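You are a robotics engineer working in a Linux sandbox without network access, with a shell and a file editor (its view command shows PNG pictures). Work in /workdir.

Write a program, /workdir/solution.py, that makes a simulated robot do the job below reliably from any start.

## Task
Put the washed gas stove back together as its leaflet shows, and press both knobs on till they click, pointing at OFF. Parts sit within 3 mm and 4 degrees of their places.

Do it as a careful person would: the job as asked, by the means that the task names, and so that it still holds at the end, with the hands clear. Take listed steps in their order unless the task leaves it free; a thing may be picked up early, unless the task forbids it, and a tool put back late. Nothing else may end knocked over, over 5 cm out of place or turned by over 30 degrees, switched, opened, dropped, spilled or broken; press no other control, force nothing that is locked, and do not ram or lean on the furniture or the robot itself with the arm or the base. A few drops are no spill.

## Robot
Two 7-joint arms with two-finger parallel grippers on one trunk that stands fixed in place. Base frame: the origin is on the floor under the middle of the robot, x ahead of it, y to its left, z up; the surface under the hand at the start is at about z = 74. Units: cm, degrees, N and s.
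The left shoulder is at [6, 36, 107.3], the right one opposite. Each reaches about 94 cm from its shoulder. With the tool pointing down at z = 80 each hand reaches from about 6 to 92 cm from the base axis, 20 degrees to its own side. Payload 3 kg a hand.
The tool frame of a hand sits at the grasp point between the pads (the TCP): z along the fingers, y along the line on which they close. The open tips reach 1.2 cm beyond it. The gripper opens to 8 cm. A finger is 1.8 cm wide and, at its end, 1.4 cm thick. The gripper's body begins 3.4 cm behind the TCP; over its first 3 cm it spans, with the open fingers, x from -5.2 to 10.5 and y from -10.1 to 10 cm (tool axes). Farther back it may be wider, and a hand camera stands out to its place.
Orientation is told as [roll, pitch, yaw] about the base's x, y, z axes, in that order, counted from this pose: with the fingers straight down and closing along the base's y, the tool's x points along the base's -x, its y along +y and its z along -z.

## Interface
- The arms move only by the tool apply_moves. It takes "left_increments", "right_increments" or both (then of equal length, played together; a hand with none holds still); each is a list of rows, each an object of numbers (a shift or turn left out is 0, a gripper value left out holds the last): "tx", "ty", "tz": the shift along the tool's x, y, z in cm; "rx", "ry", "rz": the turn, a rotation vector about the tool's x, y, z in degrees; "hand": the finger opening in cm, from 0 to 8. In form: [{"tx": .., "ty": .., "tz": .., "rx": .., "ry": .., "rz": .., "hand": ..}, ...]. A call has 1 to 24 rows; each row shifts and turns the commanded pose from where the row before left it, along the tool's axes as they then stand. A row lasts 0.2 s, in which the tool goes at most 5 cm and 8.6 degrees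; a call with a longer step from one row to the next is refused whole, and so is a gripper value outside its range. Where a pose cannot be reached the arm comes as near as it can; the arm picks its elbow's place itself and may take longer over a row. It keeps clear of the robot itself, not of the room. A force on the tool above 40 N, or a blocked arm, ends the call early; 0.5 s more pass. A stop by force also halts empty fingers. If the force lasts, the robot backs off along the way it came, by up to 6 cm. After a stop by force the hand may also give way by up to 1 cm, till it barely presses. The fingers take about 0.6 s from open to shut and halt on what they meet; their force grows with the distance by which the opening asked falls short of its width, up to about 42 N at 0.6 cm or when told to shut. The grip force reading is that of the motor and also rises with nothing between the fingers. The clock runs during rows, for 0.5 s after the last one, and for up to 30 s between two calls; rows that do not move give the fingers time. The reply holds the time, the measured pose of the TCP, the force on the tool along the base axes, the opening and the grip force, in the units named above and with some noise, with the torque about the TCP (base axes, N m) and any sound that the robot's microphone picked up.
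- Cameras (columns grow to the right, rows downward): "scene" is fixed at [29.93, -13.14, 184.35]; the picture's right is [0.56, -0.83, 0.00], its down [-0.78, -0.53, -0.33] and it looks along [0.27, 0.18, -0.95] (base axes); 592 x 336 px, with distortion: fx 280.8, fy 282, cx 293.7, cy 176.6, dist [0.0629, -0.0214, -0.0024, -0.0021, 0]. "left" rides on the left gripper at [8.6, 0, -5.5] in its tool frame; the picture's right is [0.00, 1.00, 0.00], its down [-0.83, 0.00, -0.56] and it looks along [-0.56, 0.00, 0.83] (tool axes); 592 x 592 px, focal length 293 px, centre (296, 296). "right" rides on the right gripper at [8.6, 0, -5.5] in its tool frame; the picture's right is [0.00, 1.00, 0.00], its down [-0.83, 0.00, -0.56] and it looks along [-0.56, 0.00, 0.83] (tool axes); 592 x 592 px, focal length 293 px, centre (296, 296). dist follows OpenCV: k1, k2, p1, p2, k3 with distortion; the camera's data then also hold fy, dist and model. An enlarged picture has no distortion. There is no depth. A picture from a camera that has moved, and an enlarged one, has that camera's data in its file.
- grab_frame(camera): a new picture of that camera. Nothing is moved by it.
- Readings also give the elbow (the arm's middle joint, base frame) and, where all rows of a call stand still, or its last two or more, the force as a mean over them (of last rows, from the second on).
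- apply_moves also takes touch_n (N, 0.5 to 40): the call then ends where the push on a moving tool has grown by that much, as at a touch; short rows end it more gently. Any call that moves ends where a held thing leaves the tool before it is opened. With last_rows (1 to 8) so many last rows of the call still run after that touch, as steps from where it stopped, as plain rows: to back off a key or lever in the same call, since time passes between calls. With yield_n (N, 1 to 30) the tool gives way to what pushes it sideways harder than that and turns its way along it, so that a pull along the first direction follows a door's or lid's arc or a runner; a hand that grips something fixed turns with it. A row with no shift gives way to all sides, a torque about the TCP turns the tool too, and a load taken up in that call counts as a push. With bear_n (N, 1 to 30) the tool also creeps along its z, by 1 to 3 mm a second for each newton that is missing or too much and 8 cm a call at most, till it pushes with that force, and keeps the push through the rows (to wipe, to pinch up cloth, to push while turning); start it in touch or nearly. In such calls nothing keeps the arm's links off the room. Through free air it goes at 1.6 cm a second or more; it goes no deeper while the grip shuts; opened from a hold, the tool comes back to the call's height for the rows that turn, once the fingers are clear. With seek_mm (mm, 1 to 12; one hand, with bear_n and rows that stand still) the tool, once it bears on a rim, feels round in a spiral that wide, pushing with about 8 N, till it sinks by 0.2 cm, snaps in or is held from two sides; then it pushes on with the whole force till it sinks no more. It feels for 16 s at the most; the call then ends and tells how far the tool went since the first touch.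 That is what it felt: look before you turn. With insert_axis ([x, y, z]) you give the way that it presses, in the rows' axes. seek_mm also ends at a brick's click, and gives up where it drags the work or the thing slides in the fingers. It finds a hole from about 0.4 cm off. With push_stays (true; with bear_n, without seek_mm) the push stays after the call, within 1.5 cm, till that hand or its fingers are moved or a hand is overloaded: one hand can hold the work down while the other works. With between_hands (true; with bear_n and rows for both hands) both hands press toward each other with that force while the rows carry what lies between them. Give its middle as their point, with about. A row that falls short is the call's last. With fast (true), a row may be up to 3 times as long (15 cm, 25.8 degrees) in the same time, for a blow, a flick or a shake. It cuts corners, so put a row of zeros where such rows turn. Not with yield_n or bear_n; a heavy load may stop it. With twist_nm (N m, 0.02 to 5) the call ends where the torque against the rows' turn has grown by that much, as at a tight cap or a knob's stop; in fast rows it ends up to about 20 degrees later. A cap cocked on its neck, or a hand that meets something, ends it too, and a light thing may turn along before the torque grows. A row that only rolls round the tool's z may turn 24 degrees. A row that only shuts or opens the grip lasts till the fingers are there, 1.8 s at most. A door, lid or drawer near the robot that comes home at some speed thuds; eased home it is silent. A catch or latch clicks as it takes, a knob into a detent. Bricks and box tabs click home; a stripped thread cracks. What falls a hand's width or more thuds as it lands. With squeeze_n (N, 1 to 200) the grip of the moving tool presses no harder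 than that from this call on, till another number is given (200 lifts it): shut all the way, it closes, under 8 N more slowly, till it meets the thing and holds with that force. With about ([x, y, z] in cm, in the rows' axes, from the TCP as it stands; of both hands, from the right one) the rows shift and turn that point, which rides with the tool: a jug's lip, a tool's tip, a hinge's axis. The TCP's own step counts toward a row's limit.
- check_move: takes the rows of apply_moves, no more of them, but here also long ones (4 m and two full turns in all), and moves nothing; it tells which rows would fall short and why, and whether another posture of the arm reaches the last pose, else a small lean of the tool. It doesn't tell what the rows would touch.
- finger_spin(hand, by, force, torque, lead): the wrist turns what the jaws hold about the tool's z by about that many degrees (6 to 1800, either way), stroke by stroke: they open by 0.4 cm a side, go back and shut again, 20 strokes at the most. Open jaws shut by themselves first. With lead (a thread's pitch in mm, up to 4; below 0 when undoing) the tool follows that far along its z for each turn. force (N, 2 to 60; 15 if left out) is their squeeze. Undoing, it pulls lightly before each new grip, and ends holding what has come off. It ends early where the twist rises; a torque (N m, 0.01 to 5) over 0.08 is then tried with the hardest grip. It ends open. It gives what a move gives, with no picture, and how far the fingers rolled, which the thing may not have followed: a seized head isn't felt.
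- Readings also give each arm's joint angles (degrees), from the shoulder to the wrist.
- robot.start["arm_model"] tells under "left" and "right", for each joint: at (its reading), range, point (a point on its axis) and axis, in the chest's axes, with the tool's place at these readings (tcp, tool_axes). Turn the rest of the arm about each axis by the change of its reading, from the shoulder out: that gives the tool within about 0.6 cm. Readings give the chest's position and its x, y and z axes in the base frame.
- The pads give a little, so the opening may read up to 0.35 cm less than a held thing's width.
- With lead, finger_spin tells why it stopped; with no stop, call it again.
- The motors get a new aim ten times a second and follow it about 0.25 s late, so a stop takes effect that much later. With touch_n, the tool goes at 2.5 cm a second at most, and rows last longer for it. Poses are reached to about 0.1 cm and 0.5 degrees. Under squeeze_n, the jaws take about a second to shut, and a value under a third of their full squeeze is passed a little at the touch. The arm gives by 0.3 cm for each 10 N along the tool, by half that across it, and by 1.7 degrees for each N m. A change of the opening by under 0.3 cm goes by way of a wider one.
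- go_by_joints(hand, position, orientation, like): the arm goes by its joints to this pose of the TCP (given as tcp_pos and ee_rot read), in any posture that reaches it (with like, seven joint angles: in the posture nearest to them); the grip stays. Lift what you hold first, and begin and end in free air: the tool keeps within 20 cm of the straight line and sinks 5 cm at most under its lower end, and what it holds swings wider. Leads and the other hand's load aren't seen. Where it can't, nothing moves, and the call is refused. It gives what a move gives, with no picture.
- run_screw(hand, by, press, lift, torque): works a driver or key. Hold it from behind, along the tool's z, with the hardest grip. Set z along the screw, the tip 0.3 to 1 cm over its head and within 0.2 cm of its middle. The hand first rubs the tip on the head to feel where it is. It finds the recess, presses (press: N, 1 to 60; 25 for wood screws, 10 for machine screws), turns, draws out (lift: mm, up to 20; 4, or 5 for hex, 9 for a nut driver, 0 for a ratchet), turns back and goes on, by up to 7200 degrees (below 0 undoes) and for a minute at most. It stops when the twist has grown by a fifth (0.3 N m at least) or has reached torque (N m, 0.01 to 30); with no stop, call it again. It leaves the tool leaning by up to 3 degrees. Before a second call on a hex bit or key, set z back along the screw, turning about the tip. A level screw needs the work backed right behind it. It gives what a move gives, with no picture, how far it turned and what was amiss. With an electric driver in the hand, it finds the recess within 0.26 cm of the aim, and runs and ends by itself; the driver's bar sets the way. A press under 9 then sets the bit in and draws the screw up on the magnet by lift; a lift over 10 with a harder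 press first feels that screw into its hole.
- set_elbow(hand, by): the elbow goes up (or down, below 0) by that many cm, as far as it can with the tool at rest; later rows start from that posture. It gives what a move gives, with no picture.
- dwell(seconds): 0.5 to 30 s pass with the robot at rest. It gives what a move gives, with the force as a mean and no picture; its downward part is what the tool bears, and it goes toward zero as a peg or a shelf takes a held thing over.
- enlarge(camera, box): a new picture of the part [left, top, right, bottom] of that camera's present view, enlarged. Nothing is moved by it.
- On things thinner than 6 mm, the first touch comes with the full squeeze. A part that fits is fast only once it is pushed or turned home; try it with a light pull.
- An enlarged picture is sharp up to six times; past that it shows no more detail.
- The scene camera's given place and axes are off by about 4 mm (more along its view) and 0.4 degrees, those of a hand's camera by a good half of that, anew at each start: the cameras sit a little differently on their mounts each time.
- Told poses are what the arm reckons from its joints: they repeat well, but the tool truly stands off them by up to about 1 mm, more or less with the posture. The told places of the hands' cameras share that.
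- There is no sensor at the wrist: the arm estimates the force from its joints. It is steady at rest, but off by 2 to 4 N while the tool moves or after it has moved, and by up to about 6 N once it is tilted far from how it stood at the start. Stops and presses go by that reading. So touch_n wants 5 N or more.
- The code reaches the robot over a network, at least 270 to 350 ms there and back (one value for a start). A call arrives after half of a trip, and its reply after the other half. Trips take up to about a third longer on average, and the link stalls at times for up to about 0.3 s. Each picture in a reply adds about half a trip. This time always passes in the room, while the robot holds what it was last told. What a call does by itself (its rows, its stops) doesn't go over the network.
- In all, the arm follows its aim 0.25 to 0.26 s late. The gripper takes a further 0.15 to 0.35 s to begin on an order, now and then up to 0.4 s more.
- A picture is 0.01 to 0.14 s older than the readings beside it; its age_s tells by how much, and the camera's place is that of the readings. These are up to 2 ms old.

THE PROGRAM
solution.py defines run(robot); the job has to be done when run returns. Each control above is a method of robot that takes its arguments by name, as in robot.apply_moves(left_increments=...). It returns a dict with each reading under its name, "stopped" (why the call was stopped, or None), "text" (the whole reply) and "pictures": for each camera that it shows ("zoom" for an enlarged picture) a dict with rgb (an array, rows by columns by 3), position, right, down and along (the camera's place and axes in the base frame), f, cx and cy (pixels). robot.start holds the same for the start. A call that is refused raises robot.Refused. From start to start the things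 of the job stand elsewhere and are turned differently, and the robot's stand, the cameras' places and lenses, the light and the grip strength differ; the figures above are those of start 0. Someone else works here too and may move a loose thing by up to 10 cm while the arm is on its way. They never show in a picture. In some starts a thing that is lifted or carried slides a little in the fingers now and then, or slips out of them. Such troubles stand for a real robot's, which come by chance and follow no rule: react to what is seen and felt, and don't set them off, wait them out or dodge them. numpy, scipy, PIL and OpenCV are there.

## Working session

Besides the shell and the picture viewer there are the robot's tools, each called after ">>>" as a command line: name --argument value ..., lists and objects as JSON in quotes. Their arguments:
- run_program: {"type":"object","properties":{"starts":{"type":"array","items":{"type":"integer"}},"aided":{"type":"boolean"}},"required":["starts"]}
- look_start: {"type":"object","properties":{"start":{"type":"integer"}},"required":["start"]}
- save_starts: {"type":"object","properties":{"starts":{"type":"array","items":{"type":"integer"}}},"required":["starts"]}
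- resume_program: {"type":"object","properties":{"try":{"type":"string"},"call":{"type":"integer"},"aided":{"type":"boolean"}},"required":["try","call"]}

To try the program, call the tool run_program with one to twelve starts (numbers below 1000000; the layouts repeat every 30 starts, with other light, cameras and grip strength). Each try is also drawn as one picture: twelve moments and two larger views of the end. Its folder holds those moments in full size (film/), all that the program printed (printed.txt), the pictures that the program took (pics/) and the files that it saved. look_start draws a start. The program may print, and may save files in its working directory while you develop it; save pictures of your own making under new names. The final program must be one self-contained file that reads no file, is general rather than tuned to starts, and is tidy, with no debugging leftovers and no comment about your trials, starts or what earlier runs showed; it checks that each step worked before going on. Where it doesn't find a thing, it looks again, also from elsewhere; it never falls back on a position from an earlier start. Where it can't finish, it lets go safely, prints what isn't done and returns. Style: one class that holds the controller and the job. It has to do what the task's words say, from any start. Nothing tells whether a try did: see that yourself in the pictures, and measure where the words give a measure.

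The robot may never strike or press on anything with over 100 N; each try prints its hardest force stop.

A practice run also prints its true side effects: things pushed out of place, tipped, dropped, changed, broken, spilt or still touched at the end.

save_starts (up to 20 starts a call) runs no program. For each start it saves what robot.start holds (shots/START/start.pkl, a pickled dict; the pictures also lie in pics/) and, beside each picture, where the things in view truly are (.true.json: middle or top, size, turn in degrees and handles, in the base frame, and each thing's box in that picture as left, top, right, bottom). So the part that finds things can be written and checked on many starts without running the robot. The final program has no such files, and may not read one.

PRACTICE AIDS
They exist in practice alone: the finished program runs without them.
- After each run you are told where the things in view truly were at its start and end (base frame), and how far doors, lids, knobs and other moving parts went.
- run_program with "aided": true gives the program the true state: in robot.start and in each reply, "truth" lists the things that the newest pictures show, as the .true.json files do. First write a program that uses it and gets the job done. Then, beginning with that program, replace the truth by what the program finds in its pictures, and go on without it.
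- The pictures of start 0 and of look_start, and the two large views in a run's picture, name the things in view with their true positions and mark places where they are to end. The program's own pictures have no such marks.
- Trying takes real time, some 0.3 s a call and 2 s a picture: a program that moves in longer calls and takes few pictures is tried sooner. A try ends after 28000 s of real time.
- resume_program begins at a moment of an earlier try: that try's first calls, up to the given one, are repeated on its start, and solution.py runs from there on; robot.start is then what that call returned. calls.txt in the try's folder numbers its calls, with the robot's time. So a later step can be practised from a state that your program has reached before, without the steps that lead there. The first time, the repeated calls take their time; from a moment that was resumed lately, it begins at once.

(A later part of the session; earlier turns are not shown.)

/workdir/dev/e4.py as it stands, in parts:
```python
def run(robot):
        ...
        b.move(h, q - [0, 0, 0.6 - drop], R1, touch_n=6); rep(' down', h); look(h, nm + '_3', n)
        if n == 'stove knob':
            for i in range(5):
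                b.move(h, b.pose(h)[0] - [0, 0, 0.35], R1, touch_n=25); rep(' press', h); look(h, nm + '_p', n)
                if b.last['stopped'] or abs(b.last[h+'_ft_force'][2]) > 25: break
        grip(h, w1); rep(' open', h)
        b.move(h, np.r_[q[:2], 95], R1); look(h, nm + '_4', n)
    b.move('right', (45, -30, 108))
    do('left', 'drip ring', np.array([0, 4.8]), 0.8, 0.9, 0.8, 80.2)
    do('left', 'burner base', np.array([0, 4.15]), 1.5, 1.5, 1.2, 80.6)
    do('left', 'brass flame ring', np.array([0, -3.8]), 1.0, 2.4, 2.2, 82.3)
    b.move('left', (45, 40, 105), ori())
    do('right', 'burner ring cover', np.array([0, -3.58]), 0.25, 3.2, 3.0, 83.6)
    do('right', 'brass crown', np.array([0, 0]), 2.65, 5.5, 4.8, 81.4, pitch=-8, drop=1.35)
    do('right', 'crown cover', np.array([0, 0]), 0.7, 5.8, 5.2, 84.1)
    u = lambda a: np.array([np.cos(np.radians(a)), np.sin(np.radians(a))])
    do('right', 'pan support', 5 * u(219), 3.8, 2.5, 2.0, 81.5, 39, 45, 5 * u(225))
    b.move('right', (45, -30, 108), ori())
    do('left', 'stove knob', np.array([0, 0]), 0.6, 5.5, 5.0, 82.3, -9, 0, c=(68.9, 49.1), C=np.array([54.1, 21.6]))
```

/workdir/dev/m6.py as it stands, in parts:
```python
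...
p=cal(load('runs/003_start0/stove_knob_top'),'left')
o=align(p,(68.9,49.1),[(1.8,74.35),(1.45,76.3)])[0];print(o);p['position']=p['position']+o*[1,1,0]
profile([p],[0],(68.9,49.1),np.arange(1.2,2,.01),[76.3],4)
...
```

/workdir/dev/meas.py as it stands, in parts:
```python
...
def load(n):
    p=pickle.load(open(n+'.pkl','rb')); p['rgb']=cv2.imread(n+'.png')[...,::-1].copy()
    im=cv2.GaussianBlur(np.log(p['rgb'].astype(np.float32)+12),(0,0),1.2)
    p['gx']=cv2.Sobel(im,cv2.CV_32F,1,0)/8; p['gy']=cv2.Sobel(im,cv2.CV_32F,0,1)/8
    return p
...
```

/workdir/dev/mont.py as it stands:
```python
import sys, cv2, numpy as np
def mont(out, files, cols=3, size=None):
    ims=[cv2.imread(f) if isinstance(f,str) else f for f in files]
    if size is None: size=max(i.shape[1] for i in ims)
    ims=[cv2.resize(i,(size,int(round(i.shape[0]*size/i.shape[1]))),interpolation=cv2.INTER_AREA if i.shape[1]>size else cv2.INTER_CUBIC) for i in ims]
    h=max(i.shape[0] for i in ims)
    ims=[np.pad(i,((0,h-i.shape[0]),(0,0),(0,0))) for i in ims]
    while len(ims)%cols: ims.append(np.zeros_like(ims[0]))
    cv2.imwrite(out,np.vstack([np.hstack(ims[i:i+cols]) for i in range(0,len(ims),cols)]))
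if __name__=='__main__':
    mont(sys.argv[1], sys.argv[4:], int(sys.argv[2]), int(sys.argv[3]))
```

View /workdir/pics/a.png

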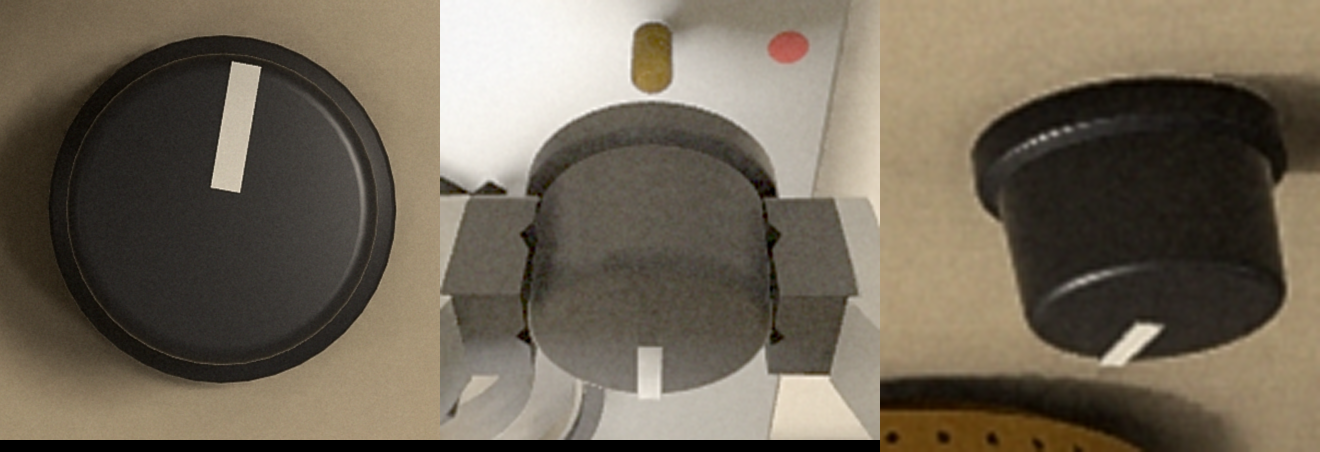

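```bash
mkdir -p /workdir/src && cd /workdir && cat > src/a_geometry.py <<'EOF'
"""Puts the gas stove together as its leaflet shows and presses both knobs on at OFF.

Things are found by fitting their known edges to the pictures of the hand cameras.
Poses are 4 x 4 matrices in the base frame; units are cm, degrees and N.
"""
import itertools
from types import SimpleNamespace

import cv2
import numpy as np
from numpy.linalg import inv, norm
from scipy.optimize import least_squares
from scipy.spatial import cKDTree
from scipy.spatial.transform import Rotation


# ---------------------------------------------------------------- geometry

def frame(position=(0, 0, 0), turn=(0, 0, 0)):
    """Pose, or stack of poses, from a position and a rotation vector."""
    position, turn = np.broadcast_arrays(np.array(position, float), np.array(turn, float))
    pose = np.zeros(position.shape[:-1] + (4, 4))
    pose[..., :3, :3] = Rotation.from_rotvec(np.array(turn), degrees=True).as_matrix()
    pose[..., :3, 3] = position
    pose[..., 3, 3] = 1
    return pose


def spin(angle):
    return frame(turn=(0, 0, angle))


def raised(pose, height):
    return frame((0, 0, height)) @ pose


def moved(pose, points):
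    return points @ np.swapaxes(pose[..., :3, :3], -1, -2) + pose[..., None, :3, 3]


def rotation_of(pose):
    return Rotation.from_matrix(pose[:3, :3]).as_rotvec(degrees=True)


def heading(pose):
    """How far a pose is turned about the vertical, whatever its lean."""
    return np.degrees(np.arctan2(pose[1, 0] - pose[0, 1], pose[0, 0] + pose[1, 1]))


def lean(pose):
    return np.degrees(np.arccos(np.clip(pose[2, 2], -1, 1)))


def wrap(angle, period=360):
    return (angle + period / 2) % period - period / 2


def grid(*axes):
    return np.stack(np.meshgrid(*axes, indexing="ij"), -1).reshape(-1, len(axes))


def box_points(low, high, step):
    """Points on the surface of a box."""
    points = grid(*[np.linspace(a, b, int(abs(b - a) / step) + 2) for a, b in zip(low, high)])
    return points[(np.isclose(points, low) | np.isclose(points, high)).any(1)]


def box_distance(points, low, high):
    beyond = np.maximum(np.subtract(low, points), points - high)
    return norm(np.maximum(beyond, 0), axis=-1) + np.minimum(beyond.max(-1), 0)


def circle(radius, z, x=0.0, y=0.0):
    """An edge, as rows of a point and the edge's direction there."""
    angle = np.linspace(0, 2 * np.pi, int(12 + 30 * radius ** 0.7), endpoint=False)
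    cos, sin = np.cos(angle), np.sin(angle)
    return np.stack([x + radius * cos, y + radius * sin, z + 0 * cos, -sin, cos, 0 * cos], 1)


def polyline(corners, step=0.25):
    """Straight edges, in the same form as circle()."""
    rows = []
    for a, b in itertools.pairwise(np.array(corners, float)):
        length = norm(b - a)
        count = int(length / step) + 1
        rows += [np.r_[a + (b - a) * (i + 0.5) / count, (b - a) / length] for i in range(count)]
    return np.array(rows)


# ---------------------------------------------------------------- the things of the job

CELL, BORDER = 0.025, 3.0       # the raster on which distances to a profile are stored


def make_shape(name, profile, marks=(), bars=(), bounds=None, **facts):
    """A solid turned from a (radius, height) profile, cut to `bounds`, with boxes added."""
    profile = np.array(profile, float)
    size = ((profile.max(0) + 2 * BORDER) / CELL).astype(int)
    solid = np.zeros(size[::-1], np.uint8)
    outline = np.where(profile == 0, (-BORDER, 0), profile)
    cv2.fillPoly(solid, [np.round((outline + BORDER) / CELL).astype(np.int32)], 1)
    field = CELL * (cv2.distanceTransform(1 - solid, cv2.DIST_L2, 5)
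                    - cv2.distanceTransform(solid, cv2.DIST_L2, 5))
    limit = np.inf if bounds is None else bounds[1][0]
    edges = np.vstack([circle(r, z) for r, z in profile if 0 < r < limit] + list(marks))
    walls = [(a, b) for a, b in itertools.pairwise(profile)
             if b[1] - a[1] > 0.35 and abs(b[0] - a[0]) < 0.15 and a[0] < limit]
    return SimpleNamespace(name=name, field=field, bars=bars, bounds=bounds, edges=edges,
                           walls=walls, radius=np.hypot(edges[:, 0], edges[:, 1]).max(),
                           height=edges[:, 2].max(), **facts)


def distance_to(shape, pose, points):
    """Distance from points to a solid, negative inside it."""
    local = moved(inv(pose), points)
    cell = (np.stack([local[..., 2], np.hypot(local[..., 0], local[..., 1])], -1) + BORDER) / CELL
    held = np.clip(cell, 0, np.array(shape.field.shape) - 1)
    index = np.round(held).astype(int)
    distance = shape.field[index[..., 0], index[..., 1]] + CELL * norm(cell - held, axis=-1)
    if shape.bounds is not None:
        distance = np.maximum(distance, box_distance(local, *shape.bounds))
    for angle, low, high in shape.bars:
        distance = np.minimum(distance, box_distance(local @ spin(angle)[:3, :3], low, high))
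    return distance


def turned_edges(edges, pose):
    return np.hstack([moved(pose, edges[:, :3]), edges[:, 3:] @ pose[:3, :3].T])


# The stove's frame lies on the table under the burner; its x points to the back, as OFF does.
SPINDLES = [(-11.25, 10.6), (-11.25, -10.6)]
STOVE = make_shape(
    "stove",
    [(0, 0), (22, 0), (22, 7.5), (7.58, 7.5), (7.4, 6.0), (3.4, 6.0), (3.4, 6.6), (1.5, 6.6),
     (1.5, 8.9), (1.2, 9.2), (0.9, 9.2), (0.9, 8.7), (0, 8.7)],
    bounds=((-14.8, -14.5, 0), (11.2, 14.5, 10)),
    bars=[(0, (x - 0.3, y - 0.3, 7), (x + 0.3, y + 0.3, 8.85)) for x, y in SPINDLES],
    marks=[polyline([(-14.75, -14.45, 7.5), (11.15, -14.45, 7.5), (11.15, 14.45, 7.5),
                     (-14.75, 14.45, 7.5), (-14.75, -14.45, 7.5)], 1.0)]
    + [edge for x, y in SPINDLES for edge in (
        circle(0.28, 8.9, x, y), circle(0.42, 7.53, x + 0.2, y + 2.74),
        circle(0.25, 7.53, x - 1.68, y + 2.17),
        polyline([(x + 2.03, y, 7.53), (x + 2.46, y + 0.35, 7.53), (x + 2.46, y - 0.35, 7.53),
                  (x + 2.03, y, 7.53)], 0.15))])

SUPPORT_ARMS = (45, 135, 225, 315)
SUPPORT_ARM = [(10, 0), (10, 5.2), (4, 5.2), (4, 4.1), (9.1, 4.1), (9.1, 0.95)]

# seat: height of the part's foot over the table once it is in place;  period: the turn after
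# which it looks the same (0 for a round part);  grips: where the TCP goes, seen from above, with
# the fingers closing along y;  tips: the fingertips' height over the foot;  width: the opening
# on the part;  play: how much wider the fingers come and go;  slide: how far it may slide home
# by itself where the fingers cannot follow;  face: radius and height of a ring of its own colour.
DRIP_RING = make_shape(
    "drip ring",
    [(4.75, 0), (6.6, 0), (7.4, 1.25), (8.6, 1.25), (8.6, 2.0), (8.35, 2.0), (8.35, 1.45),
     (7.2, 1.45), (6.5, 0.2), (4.95, 0.2), (4.95, 1.7), (4.75, 1.7)],
    seat=6.2, period=0, grips=[(0, 4.78), (0, -4.78)], tips=0.75, width=0.3, play=(0.6, 0.5),
    slide=0.6, face=(7.8, 1.45), brass=False)
BURNER_BASE = make_shape(
    "burner base", [(1.6, 0), (4.4, 0), (4.4, 2.2), (4.0, 2.2), (4.0, 0.8), (1.6, 0.8)],
    seat=6.6, period=0, grips=[(0, 4.15), (0, -4.15)], tips=1.1, width=0.4, play=(1.2, 0.7),
    slide=0.8, face=(2.8, 0.8), brass=False)
FLAME_RING = make_shape(
    "flame ring",
    [(3.1, 0), (3.85, 0), (3.85, 0.5), (4.6, 0.5), (4.6, 1.7), (4.5, 1.8), (3.1, 1.8)],
    seat=8.3, period=0, grips=[(0, 3.8), (0, -3.8)], tips=0.8, width=1.58, play=(1.2, 0.45),
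    slide=0.3, face=(3.8, 1.8), brass=True)
RING_COVER = make_shape(
    "ring cover",
    [(2.5, 0), (2.95, 0), (2.95, 0.5), (4.8, 0.5), (4.8, 0.9), (4.6, 1.1), (2.6, 1.1), (2.5, 0.97)],
    seat=9.6, period=0, grips=[(0, 3.58), (0, -3.58)], tips=0.2, width=2.36, play=(1.1, 0.6),
    slide=0.3, face=(3.6, 1.1), brass=False)
CROWN = make_shape(
    "crown", [(1.6, 0), (2.05, 0), (2.05, 3.4), (1.6, 3.4)],
    seat=7.4, period=0, grips=[(0, 0)], tips=2.4, width=4.03, play=(1.6, 0.6),
    slide=1.5, face=(1.82, 3.4), brass=True)
CROWN_COVER = make_shape(
    "crown cover", [(0, 0), (1.5, 0), (1.5, 0.7), (2.2, 0.7), (2.2, 1.3), (2.0, 1.5), (0, 1.5)],
    seat=10.1, period=0, grips=[(0, 0)], tips=0.45, width=4.28, play=(1.5, 0.8),
    slide=0.4, face=(1.2, 1.5), brass=False)
SUPPORT = make_shape(
    "pan support", [(8.75, 0.1), (9.35, 0.1), (9.35, 0.95), (8.75, 0.95)],
    bars=[(angle, low, high) for angle in SUPPORT_ARMS for low, high in (
        ((4, -0.3, 4.1), (10, 0.3, 5.2)), ((9.1, -0.3, 0), (10, 0.3, 5.2)))],
    marks=[turned_edges(polyline([(r, side, z) for r, z in SUPPORT_ARM], 0.4), spin(angle))
           for angle in SUPPORT_ARMS for side in (-0.3, 0.3)],
    seat=7.5, period=90, grips=[(5.2, 0), (-5.2, 0)], tips=3.6, width=0.6, play=(2.0, 1.2),
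    slide=0.3, face=(9.05, 0.95), brass=False)
KNOB = make_shape(
    "knob", [(0, 0), (1.9, 0), (1.9, 0.45), (1.6, 0.55), (1.53, 2.2), (0, 2.27)],
    marks=[polyline([(0.25, -0.15, 2.32), (1.5, -0.15, 2.32), (1.5, 0.15, 2.32),
                     (0.25, 0.15, 2.32), (0.25, -0.15, 2.32)], 0.06)],
    seat=7.7, period=360, grips=[(0, 0)], tips=0.7, width=3.1, play=(2.2, 1.5),
    slide=0.0, face=(0.9, 2.25), brass=False)

# The leaflet's steps: each part with its place in the stove's frame.
STEPS = [(part, frame((0, 0, part.seat))) for part in (
    DRIP_RING, BURNER_BASE, FLAME_RING, RING_COVER, CROWN, CROWN_COVER, SUPPORT)]
STEPS += [(KNOB, frame((x, y, KNOB.seat))) for x, y in SPINDLES]


# ---------------------------------------------------------------- the hand

DOWN = np.diag([-1.0, 1.0, -1.0, 1.0])      # fingers straight down, closing along y
CAMERA = np.array([[0, -0.828, -0.561, 8.6], [1, 0, 0, 0], [0, -0.561, 0.828, -5.5], [0, 0, 0, 1]])
BODY_BOXES = [((-2.1, -10.2, -11), (2.1, 10.2, -3.4)), ((7, -1.7, -9.3), (10.7, 1.7, -4.8)),
              ((-5.3, -4.5, -9.2), (-2, 4.5, -5.4)), ((-4.5, -4.5, -27), (4.5, 4.5, -11))]
BODY_POINTS = np.vstack([box_points(low, high, 1.8) for low, high in BODY_BOXES])


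def finger_sections(width, side):
    """Corners of one finger's cross-sections, from its tip back to the gripper's body."""
    return np.array([[(x, side * (width / 2 + y), z) for x in (-half, half) for y in (near, far)]
                     for z, half, near, far in ((1.2, 0.7, 0, 1.4), (0.95, 0.9, 0, 1.4),
                                                (-0.7, 0.9, 0, 1.5), (-2.0, 1.05, 1.5, 2.6),
                                                (-3.4, 1.05, 1.5, 2.6))])


def hand_points(width):
    """Points on the hand in the tool frame, and the room that each should keep round it."""
    corners = np.concatenate([finger_sections(width, side) for side in (-1, 1)])
    share = grid(np.linspace(0, 1, 3), np.linspace(0, 1, 4))
    blend = np.stack([(1 - share[:, 0]) * (1 - share[:, 1]), (1 - share[:, 0]) * share[:, 1],
                      share[:, 0] * (1 - share[:, 1]), share[:, 0] * share[:, 1]], 1)
    fingers = (blend @ corners).reshape(-1, 3)
    room = np.r_[np.where(fingers[:, 2] > 0, 0.0, 0.3), np.full(len(BODY_POINTS), 1.2)]
    return np.vstack([fingers, BODY_POINTS]), room
EOF
cat > src/b_vision.py <<'EOF'


# ---------------------------------------------------------------- pictures

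BINS = 8                        # directions by which a picture's edges are sorted
SIGHT_STEPS = np.r_[np.arange(0.12, 4, 0.1), np.arange(4, 14, 0.3)]


def pixels(view, points):
    """Picture coordinates of points given in the camera's frame."""
    return view.centre + view.f * points[..., :2] / np.maximum(points[..., 2:], 0.5)


def project(view, points):
    return pixels(view, moved(inv(view.camera), points))


def sample(image, where):
    where = np.array(where, np.float32, ndmin=3)
    return cv2.remap(image, where, None, cv2.INTER_LINEAR)


def make_view(picture, mount, tool, width):
    """A hand camera's picture with its pose, its gradients and the part that the hand hides."""
    u, _, vt = np.linalg.svd(np.stack([picture[k] for k in ("right", "down", "along")], 1))
    told = frame(picture["position"])
    told[:3, :3] = u @ vt
    view = SimpleNamespace(rgb=picture["rgb"], f=picture["f"], told=told, camera=told @ mount,
                           centre=np.array([picture["cx"], picture["cy"]]) - 0.5, nearness={})
    smooth = cv2.GaussianBlur(np.log(view.rgb.astype(np.float32) + 16), (0, 0), 1.1)
    view.gx, view.gy = (cv2.Sobel(smooth, cv2.CV_32F, *order) / 8 for order in ((1, 0), (0, 1)))
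    view.noise = max(0.004, 2.5 * np.median(np.sqrt((view.gx ** 2 + view.gy ** 2).mean(2))))
    view.open = np.zeros(view.rgb.shape[:2], np.uint8)
    view.open[4:-4, 4:-4] = 1
    solids = [np.vstack(pair) for side in (-1, 1)
              for pair in itertools.pairwise(finger_sections(width, side))]
    for corners in solids + [grid((-2.1, 2.1), (-10, 10), (-6, -3.3))]:
        grown = (corners[:, None] + 0.15 * grid((-1, 1), (-1, 1), (-1, 1))).reshape(-1, 3)
        outline = project(view, moved(tool, grown)).astype(np.int32)
        cv2.fillConvexPoly(view.open, cv2.convexHull(outline), 0)
    return view


def nearness(view, blur):
    """Per direction and pixel, how much nearer an edge is than is usual thereabouts."""
    if not view.nearness:
        best = (view.gx ** 2 + view.gy ** 2).argmax(2)[..., None]
        gx, gy = (np.take_along_axis(g, best, 2)[..., 0] for g in (view.gx, view.gy))
        edges = cv2.Canny(*(np.int16(np.clip(100 * g / view.noise, -2e4, 2e4)) for g in (gx, gy)),
                          130, 260, L2gradient=True)
        edges = (edges > 0) & (view.open > 0)
        angle = np.degrees(np.arctan2(gx, -gy))
        view.nearness[0] = [
            cv2.distanceTransform(np.uint8(~(edges & (abs(wrap(angle - 180 * k / BINS, 180)) < 20))),
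                                  cv2.DIST_L2, 5) for k in range(BINS)]
    if blur not in view.nearness:
        near = [np.exp(-0.5 * (np.minimum(d, 8 * blur) / blur) ** 2) for d in view.nearness[0]]
        view.nearness[blur] = np.stack(
            [(n - 0.8 * cv2.GaussianBlur(n, (0, 0), 4 * blur)) * view.open for n in near])
    return view.nearness[blur]


def in_sight(view, points, solids):
    """Which points the picture shows, given the solids that may hide them."""
    seen = sample(view.open, project(view, points))[0] > 0
    ray = view.camera[:3, 3] - points[seen]
    path = points[seen, None] + SIGHT_STEPS[:, None] * (ray / norm(ray, axis=1)[:, None])[:, None]
    free = np.ones(len(path), bool)
    for shape, pose in solids:
        free[free] = distance_to(shape, pose, path[free]).min(1, initial=1) > -0.04
    seen[seen] = free
    return seen


def outline(shape, pose, eye):
    """All edges of a solid, with the outlines of its round walls as seen from `eye`."""
    edges = [shape.edges]
    x, y = (inv(pose) @ np.r_[eye, 1])[:2]
    for (r0, z0), (r1, z1) in shape.walls:
        if np.hypot(x, y) > 1.2 * r0:
            for side in (-1, 1):
                angle = np.arctan2(y, x) + side * np.arccos(r0 / np.hypot(x, y))
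                wall = polyline([(r0, 0, z0), (r1, 0, z1)])
                edges.append(turned_edges(wall, spin(np.degrees(angle))))
    return turned_edges(np.vstack(edges), pose)


def visible_edges(view, things, others=()):
    edges = np.vstack([outline(shape, pose, view.camera[:3, 3]) for shape, pose in things])
    return edges[in_sight(view, edges[:, :3], [*things, *others])]


def traced(view, edges, poses):
    """Edges carried by `poses`: in the camera's frame, in pixels, and their picture direction."""
    relative = inv(view.camera) @ poses
    points = moved(relative, edges[:, :3])
    along = edges[:, 3:] @ np.swapaxes(relative[..., :3, :3], -1, -2)
    direction = along[..., :2] - points[..., :2] * (along[..., 2:] / points[..., 2:])
    return points, pixels(view, points), direction


def rate(view, edges, poses, blur):
    """How well edges carried by each of the poses lie on the picture's edges (1 at best)."""
    near = nearness(view, blur)
    _, where, direction = traced(view, edges, poses)
    column, row = (np.clip(where[..., k] + 0.5, 0, near.shape[2 - k] - 1).astype(int) for k in (0, 1))
    angle = np.arctan2(direction[..., 1], direction[..., 0])
    values = near[np.round(angle * BINS / np.pi).astype(int) % BINS, row, column]
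    return values.sum(-1) / np.maximum(view.open[row, column].sum(-1), 0.6 * len(edges) + 1)


def thinned(edges, count):
    return edges[np.linspace(0, len(edges) - 1, min(count, len(edges))).astype(int)]


def match(view, edges, pose, reach):
    """For each edge point, how far the picture's edge lies across it, within `reach` pixels."""
    points, where, direction = traced(view, edges, pose)
    normal = direction[:, ::-1] * (1, -1) / (norm(direction, axis=1)[:, None] + 1e-9)
    steps = np.arange(-reach - 1, reach + 1.5)
    path = where[:, None] + steps[:, None] * normal[:, None]
    gx, gy = sample(view.gx, path), sample(view.gy, path)
    across = np.sqrt(((gx * normal[:, :1, None] + gy * normal[:, 1:, None]) ** 2).mean(2))
    whole = np.sqrt((gx ** 2 + gy ** 2).mean(2))
    before, here, after = across[:, :-2], across[:, 1:-1], across[:, 2:]
    peak = (here > before) & (here >= after) & (here > np.maximum(view.noise, 0.9 * whole[:, 1:-1]))
    offset = steps[1:-1] + 0.5 * (before - after) / np.minimum(before - 2 * here + after, -1e-9)
    strength = peak * here / (here + 2 * view.noise)
    best = np.arange(len(edges)), (strength * np.exp(-(steps[1:-1] / reach) ** 2)).argmax(1)
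    weight = strength[best] * (sample(view.open, where)[0] > 0)
    return SimpleNamespace(points=points, where=where, normal=normal, weight=weight,
                           offset=np.where(weight > 0, offset[best], 0))


def settle(sights, pivot, state, spread, reaches):
    """Gauss-Newton steps on a motion (shift, turn) of edges that are given in the pivot's frame."""
    for reach in reaches:
        pose = pivot @ frame(state[:3], state[3:])
        stiffness, pull = np.diag(spread ** -2.0), -state * spread ** -2.0
        for view, edges in sights:
            found = match(view, edges, pose, reach)
            depth = found.points[:, 2:]
            slope = np.c_[found.normal, -(found.normal * found.points[:, :2]).sum(1) / depth[:, 0]]
            slope = view.f / depth * slope @ view.camera[:3, :3].T @ pivot[:3, :3]
            arm = edges[:, :3] @ frame(turn=state[3:])[:3, :3].T
            rows = np.c_[slope, np.radians(np.cross(arm, slope))]
            weight = 0.3 * found.weight / (1 + (3 * found.offset / reach) ** 2)
            stiffness += rows.T @ (rows * weight[:, None])
            pull += rows.T @ (found.offset * weight)
        state = state + np.linalg.solve(stiffness, pull)
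    return state


def agreement(sights, pose):
    """The share of the edge points in sight that have an edge of the picture on them."""
    hits = []
    for view, edges in sights:
        found = match(view, edges, pose, 3)
        slack = 0.8 + 0.02 * view.f / found.points[:, 2]
        hits.append(np.minimum(1, 1.6 * found.weight) * np.exp(-0.5 * (found.offset / slack) ** 2))
    return sum(h.sum() for h in hits) / (sum(len(h) for h in hits) + 10)


def fit(things, views, spread, others=(), pivot=None):
    """Moves things as one body onto their edges in the views.

    `spread` tells how far off they may be, along and about the pivot's axes.
    Returns the first thing's pose and how well the pictures agree with it.
    """
    shape, pose = things[0]
    if pivot is None:
        pivot = frame((pose @ (0, 0, shape.height / 2, 1))[:3])
    spread = np.maximum(spread, 1e-3)

    def sights_at(state):
        carried = pivot @ frame(state[:3], state[3:])
        there = [(s, carried @ inv(pivot) @ p) for s, p in things]
        seen = [(v, turned_edges(visible_edges(v, there, others), inv(carried))) for v in views]
        return [(view, edges) for view, edges in seen if len(edges) > 8]

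    sights = sights_at(np.zeros(6))
    if not sights:
        return pose, 0.0
    sights_few = [(view, thinned(edges, 120)) for view, edges in sights]
    scale = sights[0][0].f / norm(sights[0][0].camera[:3, 3] - pivot[:3, 3])
    doubt = scale * max(spread[:3].max(), np.radians(spread[3:].max()) * shape.radius / 2)
    random = np.random.default_rng(0)
    states, width = np.zeros((1, 6)), 1.0
    for blur in [b for b in (12, 6, 3) if doubt > 1.5 * b] + [1.5]:
        states = np.vstack([states, states[random.integers(len(states), size=1500)]
                            + width * spread * random.normal(size=(1500, 6))])
        poses = pivot @ frame(states[:, :3], states[:, 3:])
        score = sum(rate(view, edges, poses, blur) for view, edges in sights_few) / len(sights)
        states = states[np.argsort(0.004 * ((states / spread) ** 2).sum(1) - score)[:24]]
        width = min(0.5, blur / doubt)
    states = [settle(sights_few, pivot, state, spread, (6, 4, 3))
              for state in (np.zeros(6), *states[::3])]
    state = max(states, key=lambda s: agreement(sights, pivot @ frame(s[:3], s[3:]))
                - 0.004 * ((s / spread) ** 2).sum())
    sights = sights_at(state)
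    state = settle(sights, pivot, state, spread, (4, 3, 3))
    carried = pivot @ frame(state[:3], state[3:])
    return carried @ inv(pivot) @ pose, agreement(sights, carried)


def scan(shape, view, attitude, low, high, others=(), count=6):
    """The likeliest poses of a solid that lies as `attitude` anywhere in a level rectangle."""
    tile, found = 8.0, []
    for corner in grid(*[np.arange(a, b, tile) for a, b in zip(low, high)]):
        middle = frame((*(corner + tile / 2), 0)) @ attitude
        edges = visible_edges(view, [(shape, middle)], others)
        if len(edges) < 0.12 * len(shape.edges):
            continue
        step = max(0.2, 2.5 * norm(view.camera[:3, 3] - middle[:3, 3]) / view.f)
        blur = min((2, 3, 6), key=lambda b: abs(
            b - 0.7 * step * view.f / norm(view.camera[:3, 3] - middle[:3, 3])))
        offsets = np.arange(-tile / 2, tile / 2, step)
        shifts = frame(grid(offsets, offsets, [0]))
        score = rate(view, thinned(edges, 110), shifts, blur)
        found.append((score.max(), shifts[score.argmax()] @ middle))
    return sorted(found, key=lambda item: -item[0])[:count]


def colour_fits(part, pose, view, others=()):
    """Whether the part's face shows brass where it should, and grey or black where it should."""
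    points = moved(pose, circle(*part.face)[:, :3])
    points = points[in_sight(view, points, [(part, pose), *others])]
    if len(points) < 5:
        return True
    red, green, blue = np.median(sample(view.rgb, project(view, points))[0], axis=0) + 12.0
    if part.brass:
        return red > green > blue and red > 1.9 * blue
    return max(red, green, blue) < 1.7 * min(red, green, blue)


def stereo_points(first, second):
    """Points in the room from two views, the second taken a little to the right of the first."""
    baseline = second.camera[:3, 3] - first.camera[:3, 3]
    right = baseline / norm(baseline)
    down = np.cross(first.camera[:3, 2], right)
    down /= norm(down)
    axes = np.stack([right, down, np.cross(right, down)], 1)
    span = 16 * int(first.f * norm(baseline) / 14 / 16 + 1)
    lens = np.array([[first.f, 0, first.centre[0]], [0, first.f, first.centre[1]], [0, 0, 1]])
    wide = lens + [[0, 0, span], [0, 0, 0], [0, 0, 0]]
    size = (first.rgb.shape[1] + span, first.rgb.shape[0])
    greys, marks = [], []
    for view in (first, second):
        warp = wide @ axes.T @ view.camera[:3, :3] @ inv(lens)
        grey = cv2.GaussianBlur(cv2.cvtColor(view.rgb, cv2.COLOR_RGB2GRAY), (0, 0), 0.8)
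        mark = (np.abs(view.gx).mean(2) > 4 * view.noise) * cv2.erode(view.open, np.ones((9, 9)))
        greys.append(cv2.warpPerspective(grey, warp, size))
        marks.append(cv2.warpPerspective(mark, warp, size, flags=cv2.INTER_NEAREST))
    matcher = cv2.StereoSGBM_create(0, span, 7, P1=200, P2=1600, disp12MaxDiff=1, preFilterCap=31,
                                    uniquenessRatio=25, speckleWindowSize=80, speckleRange=1)
    disparity = matcher.compute(*greys) / 16
    row, column = np.nonzero((marks[0] > 0) & (disparity > 15))
    shift = disparity[row, column]
    both = marks[1][row, np.maximum(np.round(column - shift), 0).astype(int)] > 0
    rays = np.c_[column, row, np.ones(len(row))] @ inv(wide).T @ axes.T
    points = (first.camera[:3, 3] + rays * (first.f * norm(baseline) / shift)[:, None])[both]
    if len(points) == 0:
        return points
    return points[cKDTree(points).query_ball_point(points, 0.8, return_length=True) >= 10]
EOF
cat > dev/t1.py <<'EOF'
import sys, pickle, json, time
exec(open('src/a_geometry.py').read()+open('src/b_vision.py').read())
sys.path.insert(0,'dev')
from mont import mont
NAMES={'drip ring':DRIP_RING,'burner base':BURNER_BASE,'brass flame ring':FLAME_RING,'burner ring cover':RING_COVER,'brass crown':CROWN,'crown cover':CROWN_COVER,'pan support':SUPPORT,'stove knob':KNOB,'gas stove':STOVE}
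def tool_of(r,h):
    T=frame(r[h+'_tcp_pos']); T[:3,:3]=Rotation.from_euler('xyz',r[h+'_ee_rot'],degrees=True).as_matrix(); return T@DOWN
def true_pose(t):
    s=NAMES[t['name']]; c=t['centre']
    if s is STOVE: return frame((c[0]+.72,c[1],74))
    return frame((c[0],c[1],t['foot_top_z'][0]),(0,0,t['yaw']+90))
def overlay(view,things,others=(),im=None,col=(0,255,0)):
    if im is None:
        im=view.rgb[...,::-1].copy(); im[view.open==0]//=2
    e=visible_edges(view,things,others)
    if len(e):
        for u,v in project(view,e[:,:3]): cv2.circle(im,(int(u*8),int(v*8)),4,col,-1,cv2.LINE_AA,3)
    return im
if __name__=='__main__':
  for i in map(int,sys.argv[1:]):
    d=pickle.load(open(f'shots/{i}/start.pkl','rb'))
    T=json.load(open(f'shots/{i}/pics/000_scene.true.json'))['things']
    t0=time.time();out=[]
    views=[make_view(d['pictures'][h],np.eye(4),tool_of(d,h),8) for h in ('left','right')]
    for n,s in NAMES.items():
        tr=[np.array(true_pose(t)[:2,3]) for t in T if t['name']==n]
        c=sorted([(sc,p,k) for k,v in enumerate(views) for sc,p in scan(s,v,frame((0,0,74)),(26,-64),(102,64)) if s is STOVE or colour_fits(s,p,v)],key=lambda x:-x[0])
        good=[sc for sc,p,k in c if any(norm(p[:2,3]-t)<1.2 for t in tr)]; bad=[sc for sc,p,k in c if not any(norm(p[:2,3]-t)<5 for t in tr)]
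        out.append('%s %.2f/%.2f'%(s.name[:7],max(good,default=0),max(bad,default=0)))
    print(i,' | '.join(out),'%.0fs'%(time.time()-t0),[round(float(v.noise),4) for v in views],flush=True)
EOF
python3 dev/t1.py 0 1 2 3 4 5 6 7 8 9
```

```text
0 drip ri 0.39/0.33 | burner  0.50/0.46 | flame r 0.58/0.42 | ring co 0.64/0.53 | crown 0.71/0.64 | crown c 0.67/0.61 | pan sup 0.38/0.30 | knob 0.55/0.65 | stove 0.60/0.31 27s [0.0166, 0.0114]
1 drip ri 0.40/0.44 | burner  0.46/0.42 | flame r 0.59/0.43 | ring co 0.68/0.56 | crown 0.54/0.52 | crown c 0.66/0.50 | pan sup 0.25/0.30 | knob 0.00/0.47 | stove 0.52/0.23 22s [0.0154, 0.0154]
2 drip ri 0.36/0.35 | burner  0.49/0.36 | flame r 0.55/0.34 | ring co 0.68/0.35 | crown 0.60/0.56 | crown c 0.67/0.59 | pan sup 0.30/0.25 | knob 0.55/0.62 | stove 0.54/0.26 23s [0.0188, 0.0154]
3 drip ri 0.42/0.27 | burner  0.46/0.33 | flame r 0.56/0.00 | ring co 0.67/0.39 | crown 0.00/0.42 | crown c 0.66/0.53 | pan sup 0.25/0.23 | knob 0.54/0.46 | stove 0.53/0.27 23s [0.0245, 0.0163]
4 drip ri 0.45/0.25 | burner  0.50/0.34 | flame r 0.60/0.00 | ring co 0.63/0.34 | crown 0.56/0.44 | crown c 0.66/0.59 | pan sup 0.41/0.30 | knob 0.60/0.45 | stove 0.54/0.23 21s [0.0136, 0.0202]
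5 drip ri 0.00/0.31 | burner  0.50/0.40 | flame r 0.61/0.28 | ring co 0.59/0.45 | crown 0.62/0.66 | crown c 0.68/0.59 | pan sup 0.27/0.30 | knob 0.47/0.65 | stove 0.58/0.25 19s [0.0244, 0.0205]
6 drip ri 0.40/0.45 | burner  0.58/0.37 | flame r 0.52/0.00 | ring co 0.63/0.42 | crown 0.64/0.48 | crown c 0.69/0.57 | pan sup 0.26/0.33 | knob 0.47/0.54 | stove 0.60/0.25 26s [0.0184, 0.0147]
7 drip ri 0.40/0.29 | burner  0.47/0.51 | flame r 0.48/0.57 | ring co 0.58/0.62 | crown 0.63/0.57 | crown c 0.62/0.56 | pan sup 0.43/0.34 | knob 0.49/0.54 | stove 0.00/0.52 23s [0.0123, 0.0149]
8 drip ri 0.36/0.27 | burner  0.49/0.33 | flame r 0.56/0.30 | ring co 0.68/0.36 | crown 0.58/0.43 | crown c 0.66/0.58 | pan sup 0.28/0.28 | knob 0.46/0.48 | stove 0.57/0.27 21s [0.0139, 0.0161]
9 drip ri 0.47/0.42 | burner  0.50/0.42 | flame r 0.51/0.00 | ring co 0.61/0.44 | crown 0.70/0.00 | crown c 0.65/0.59 | pan sup 0.24/0.28 | knob 0.49/0.58 | stove 0.51/0.27 20s [0.0302, 0.0141]
```

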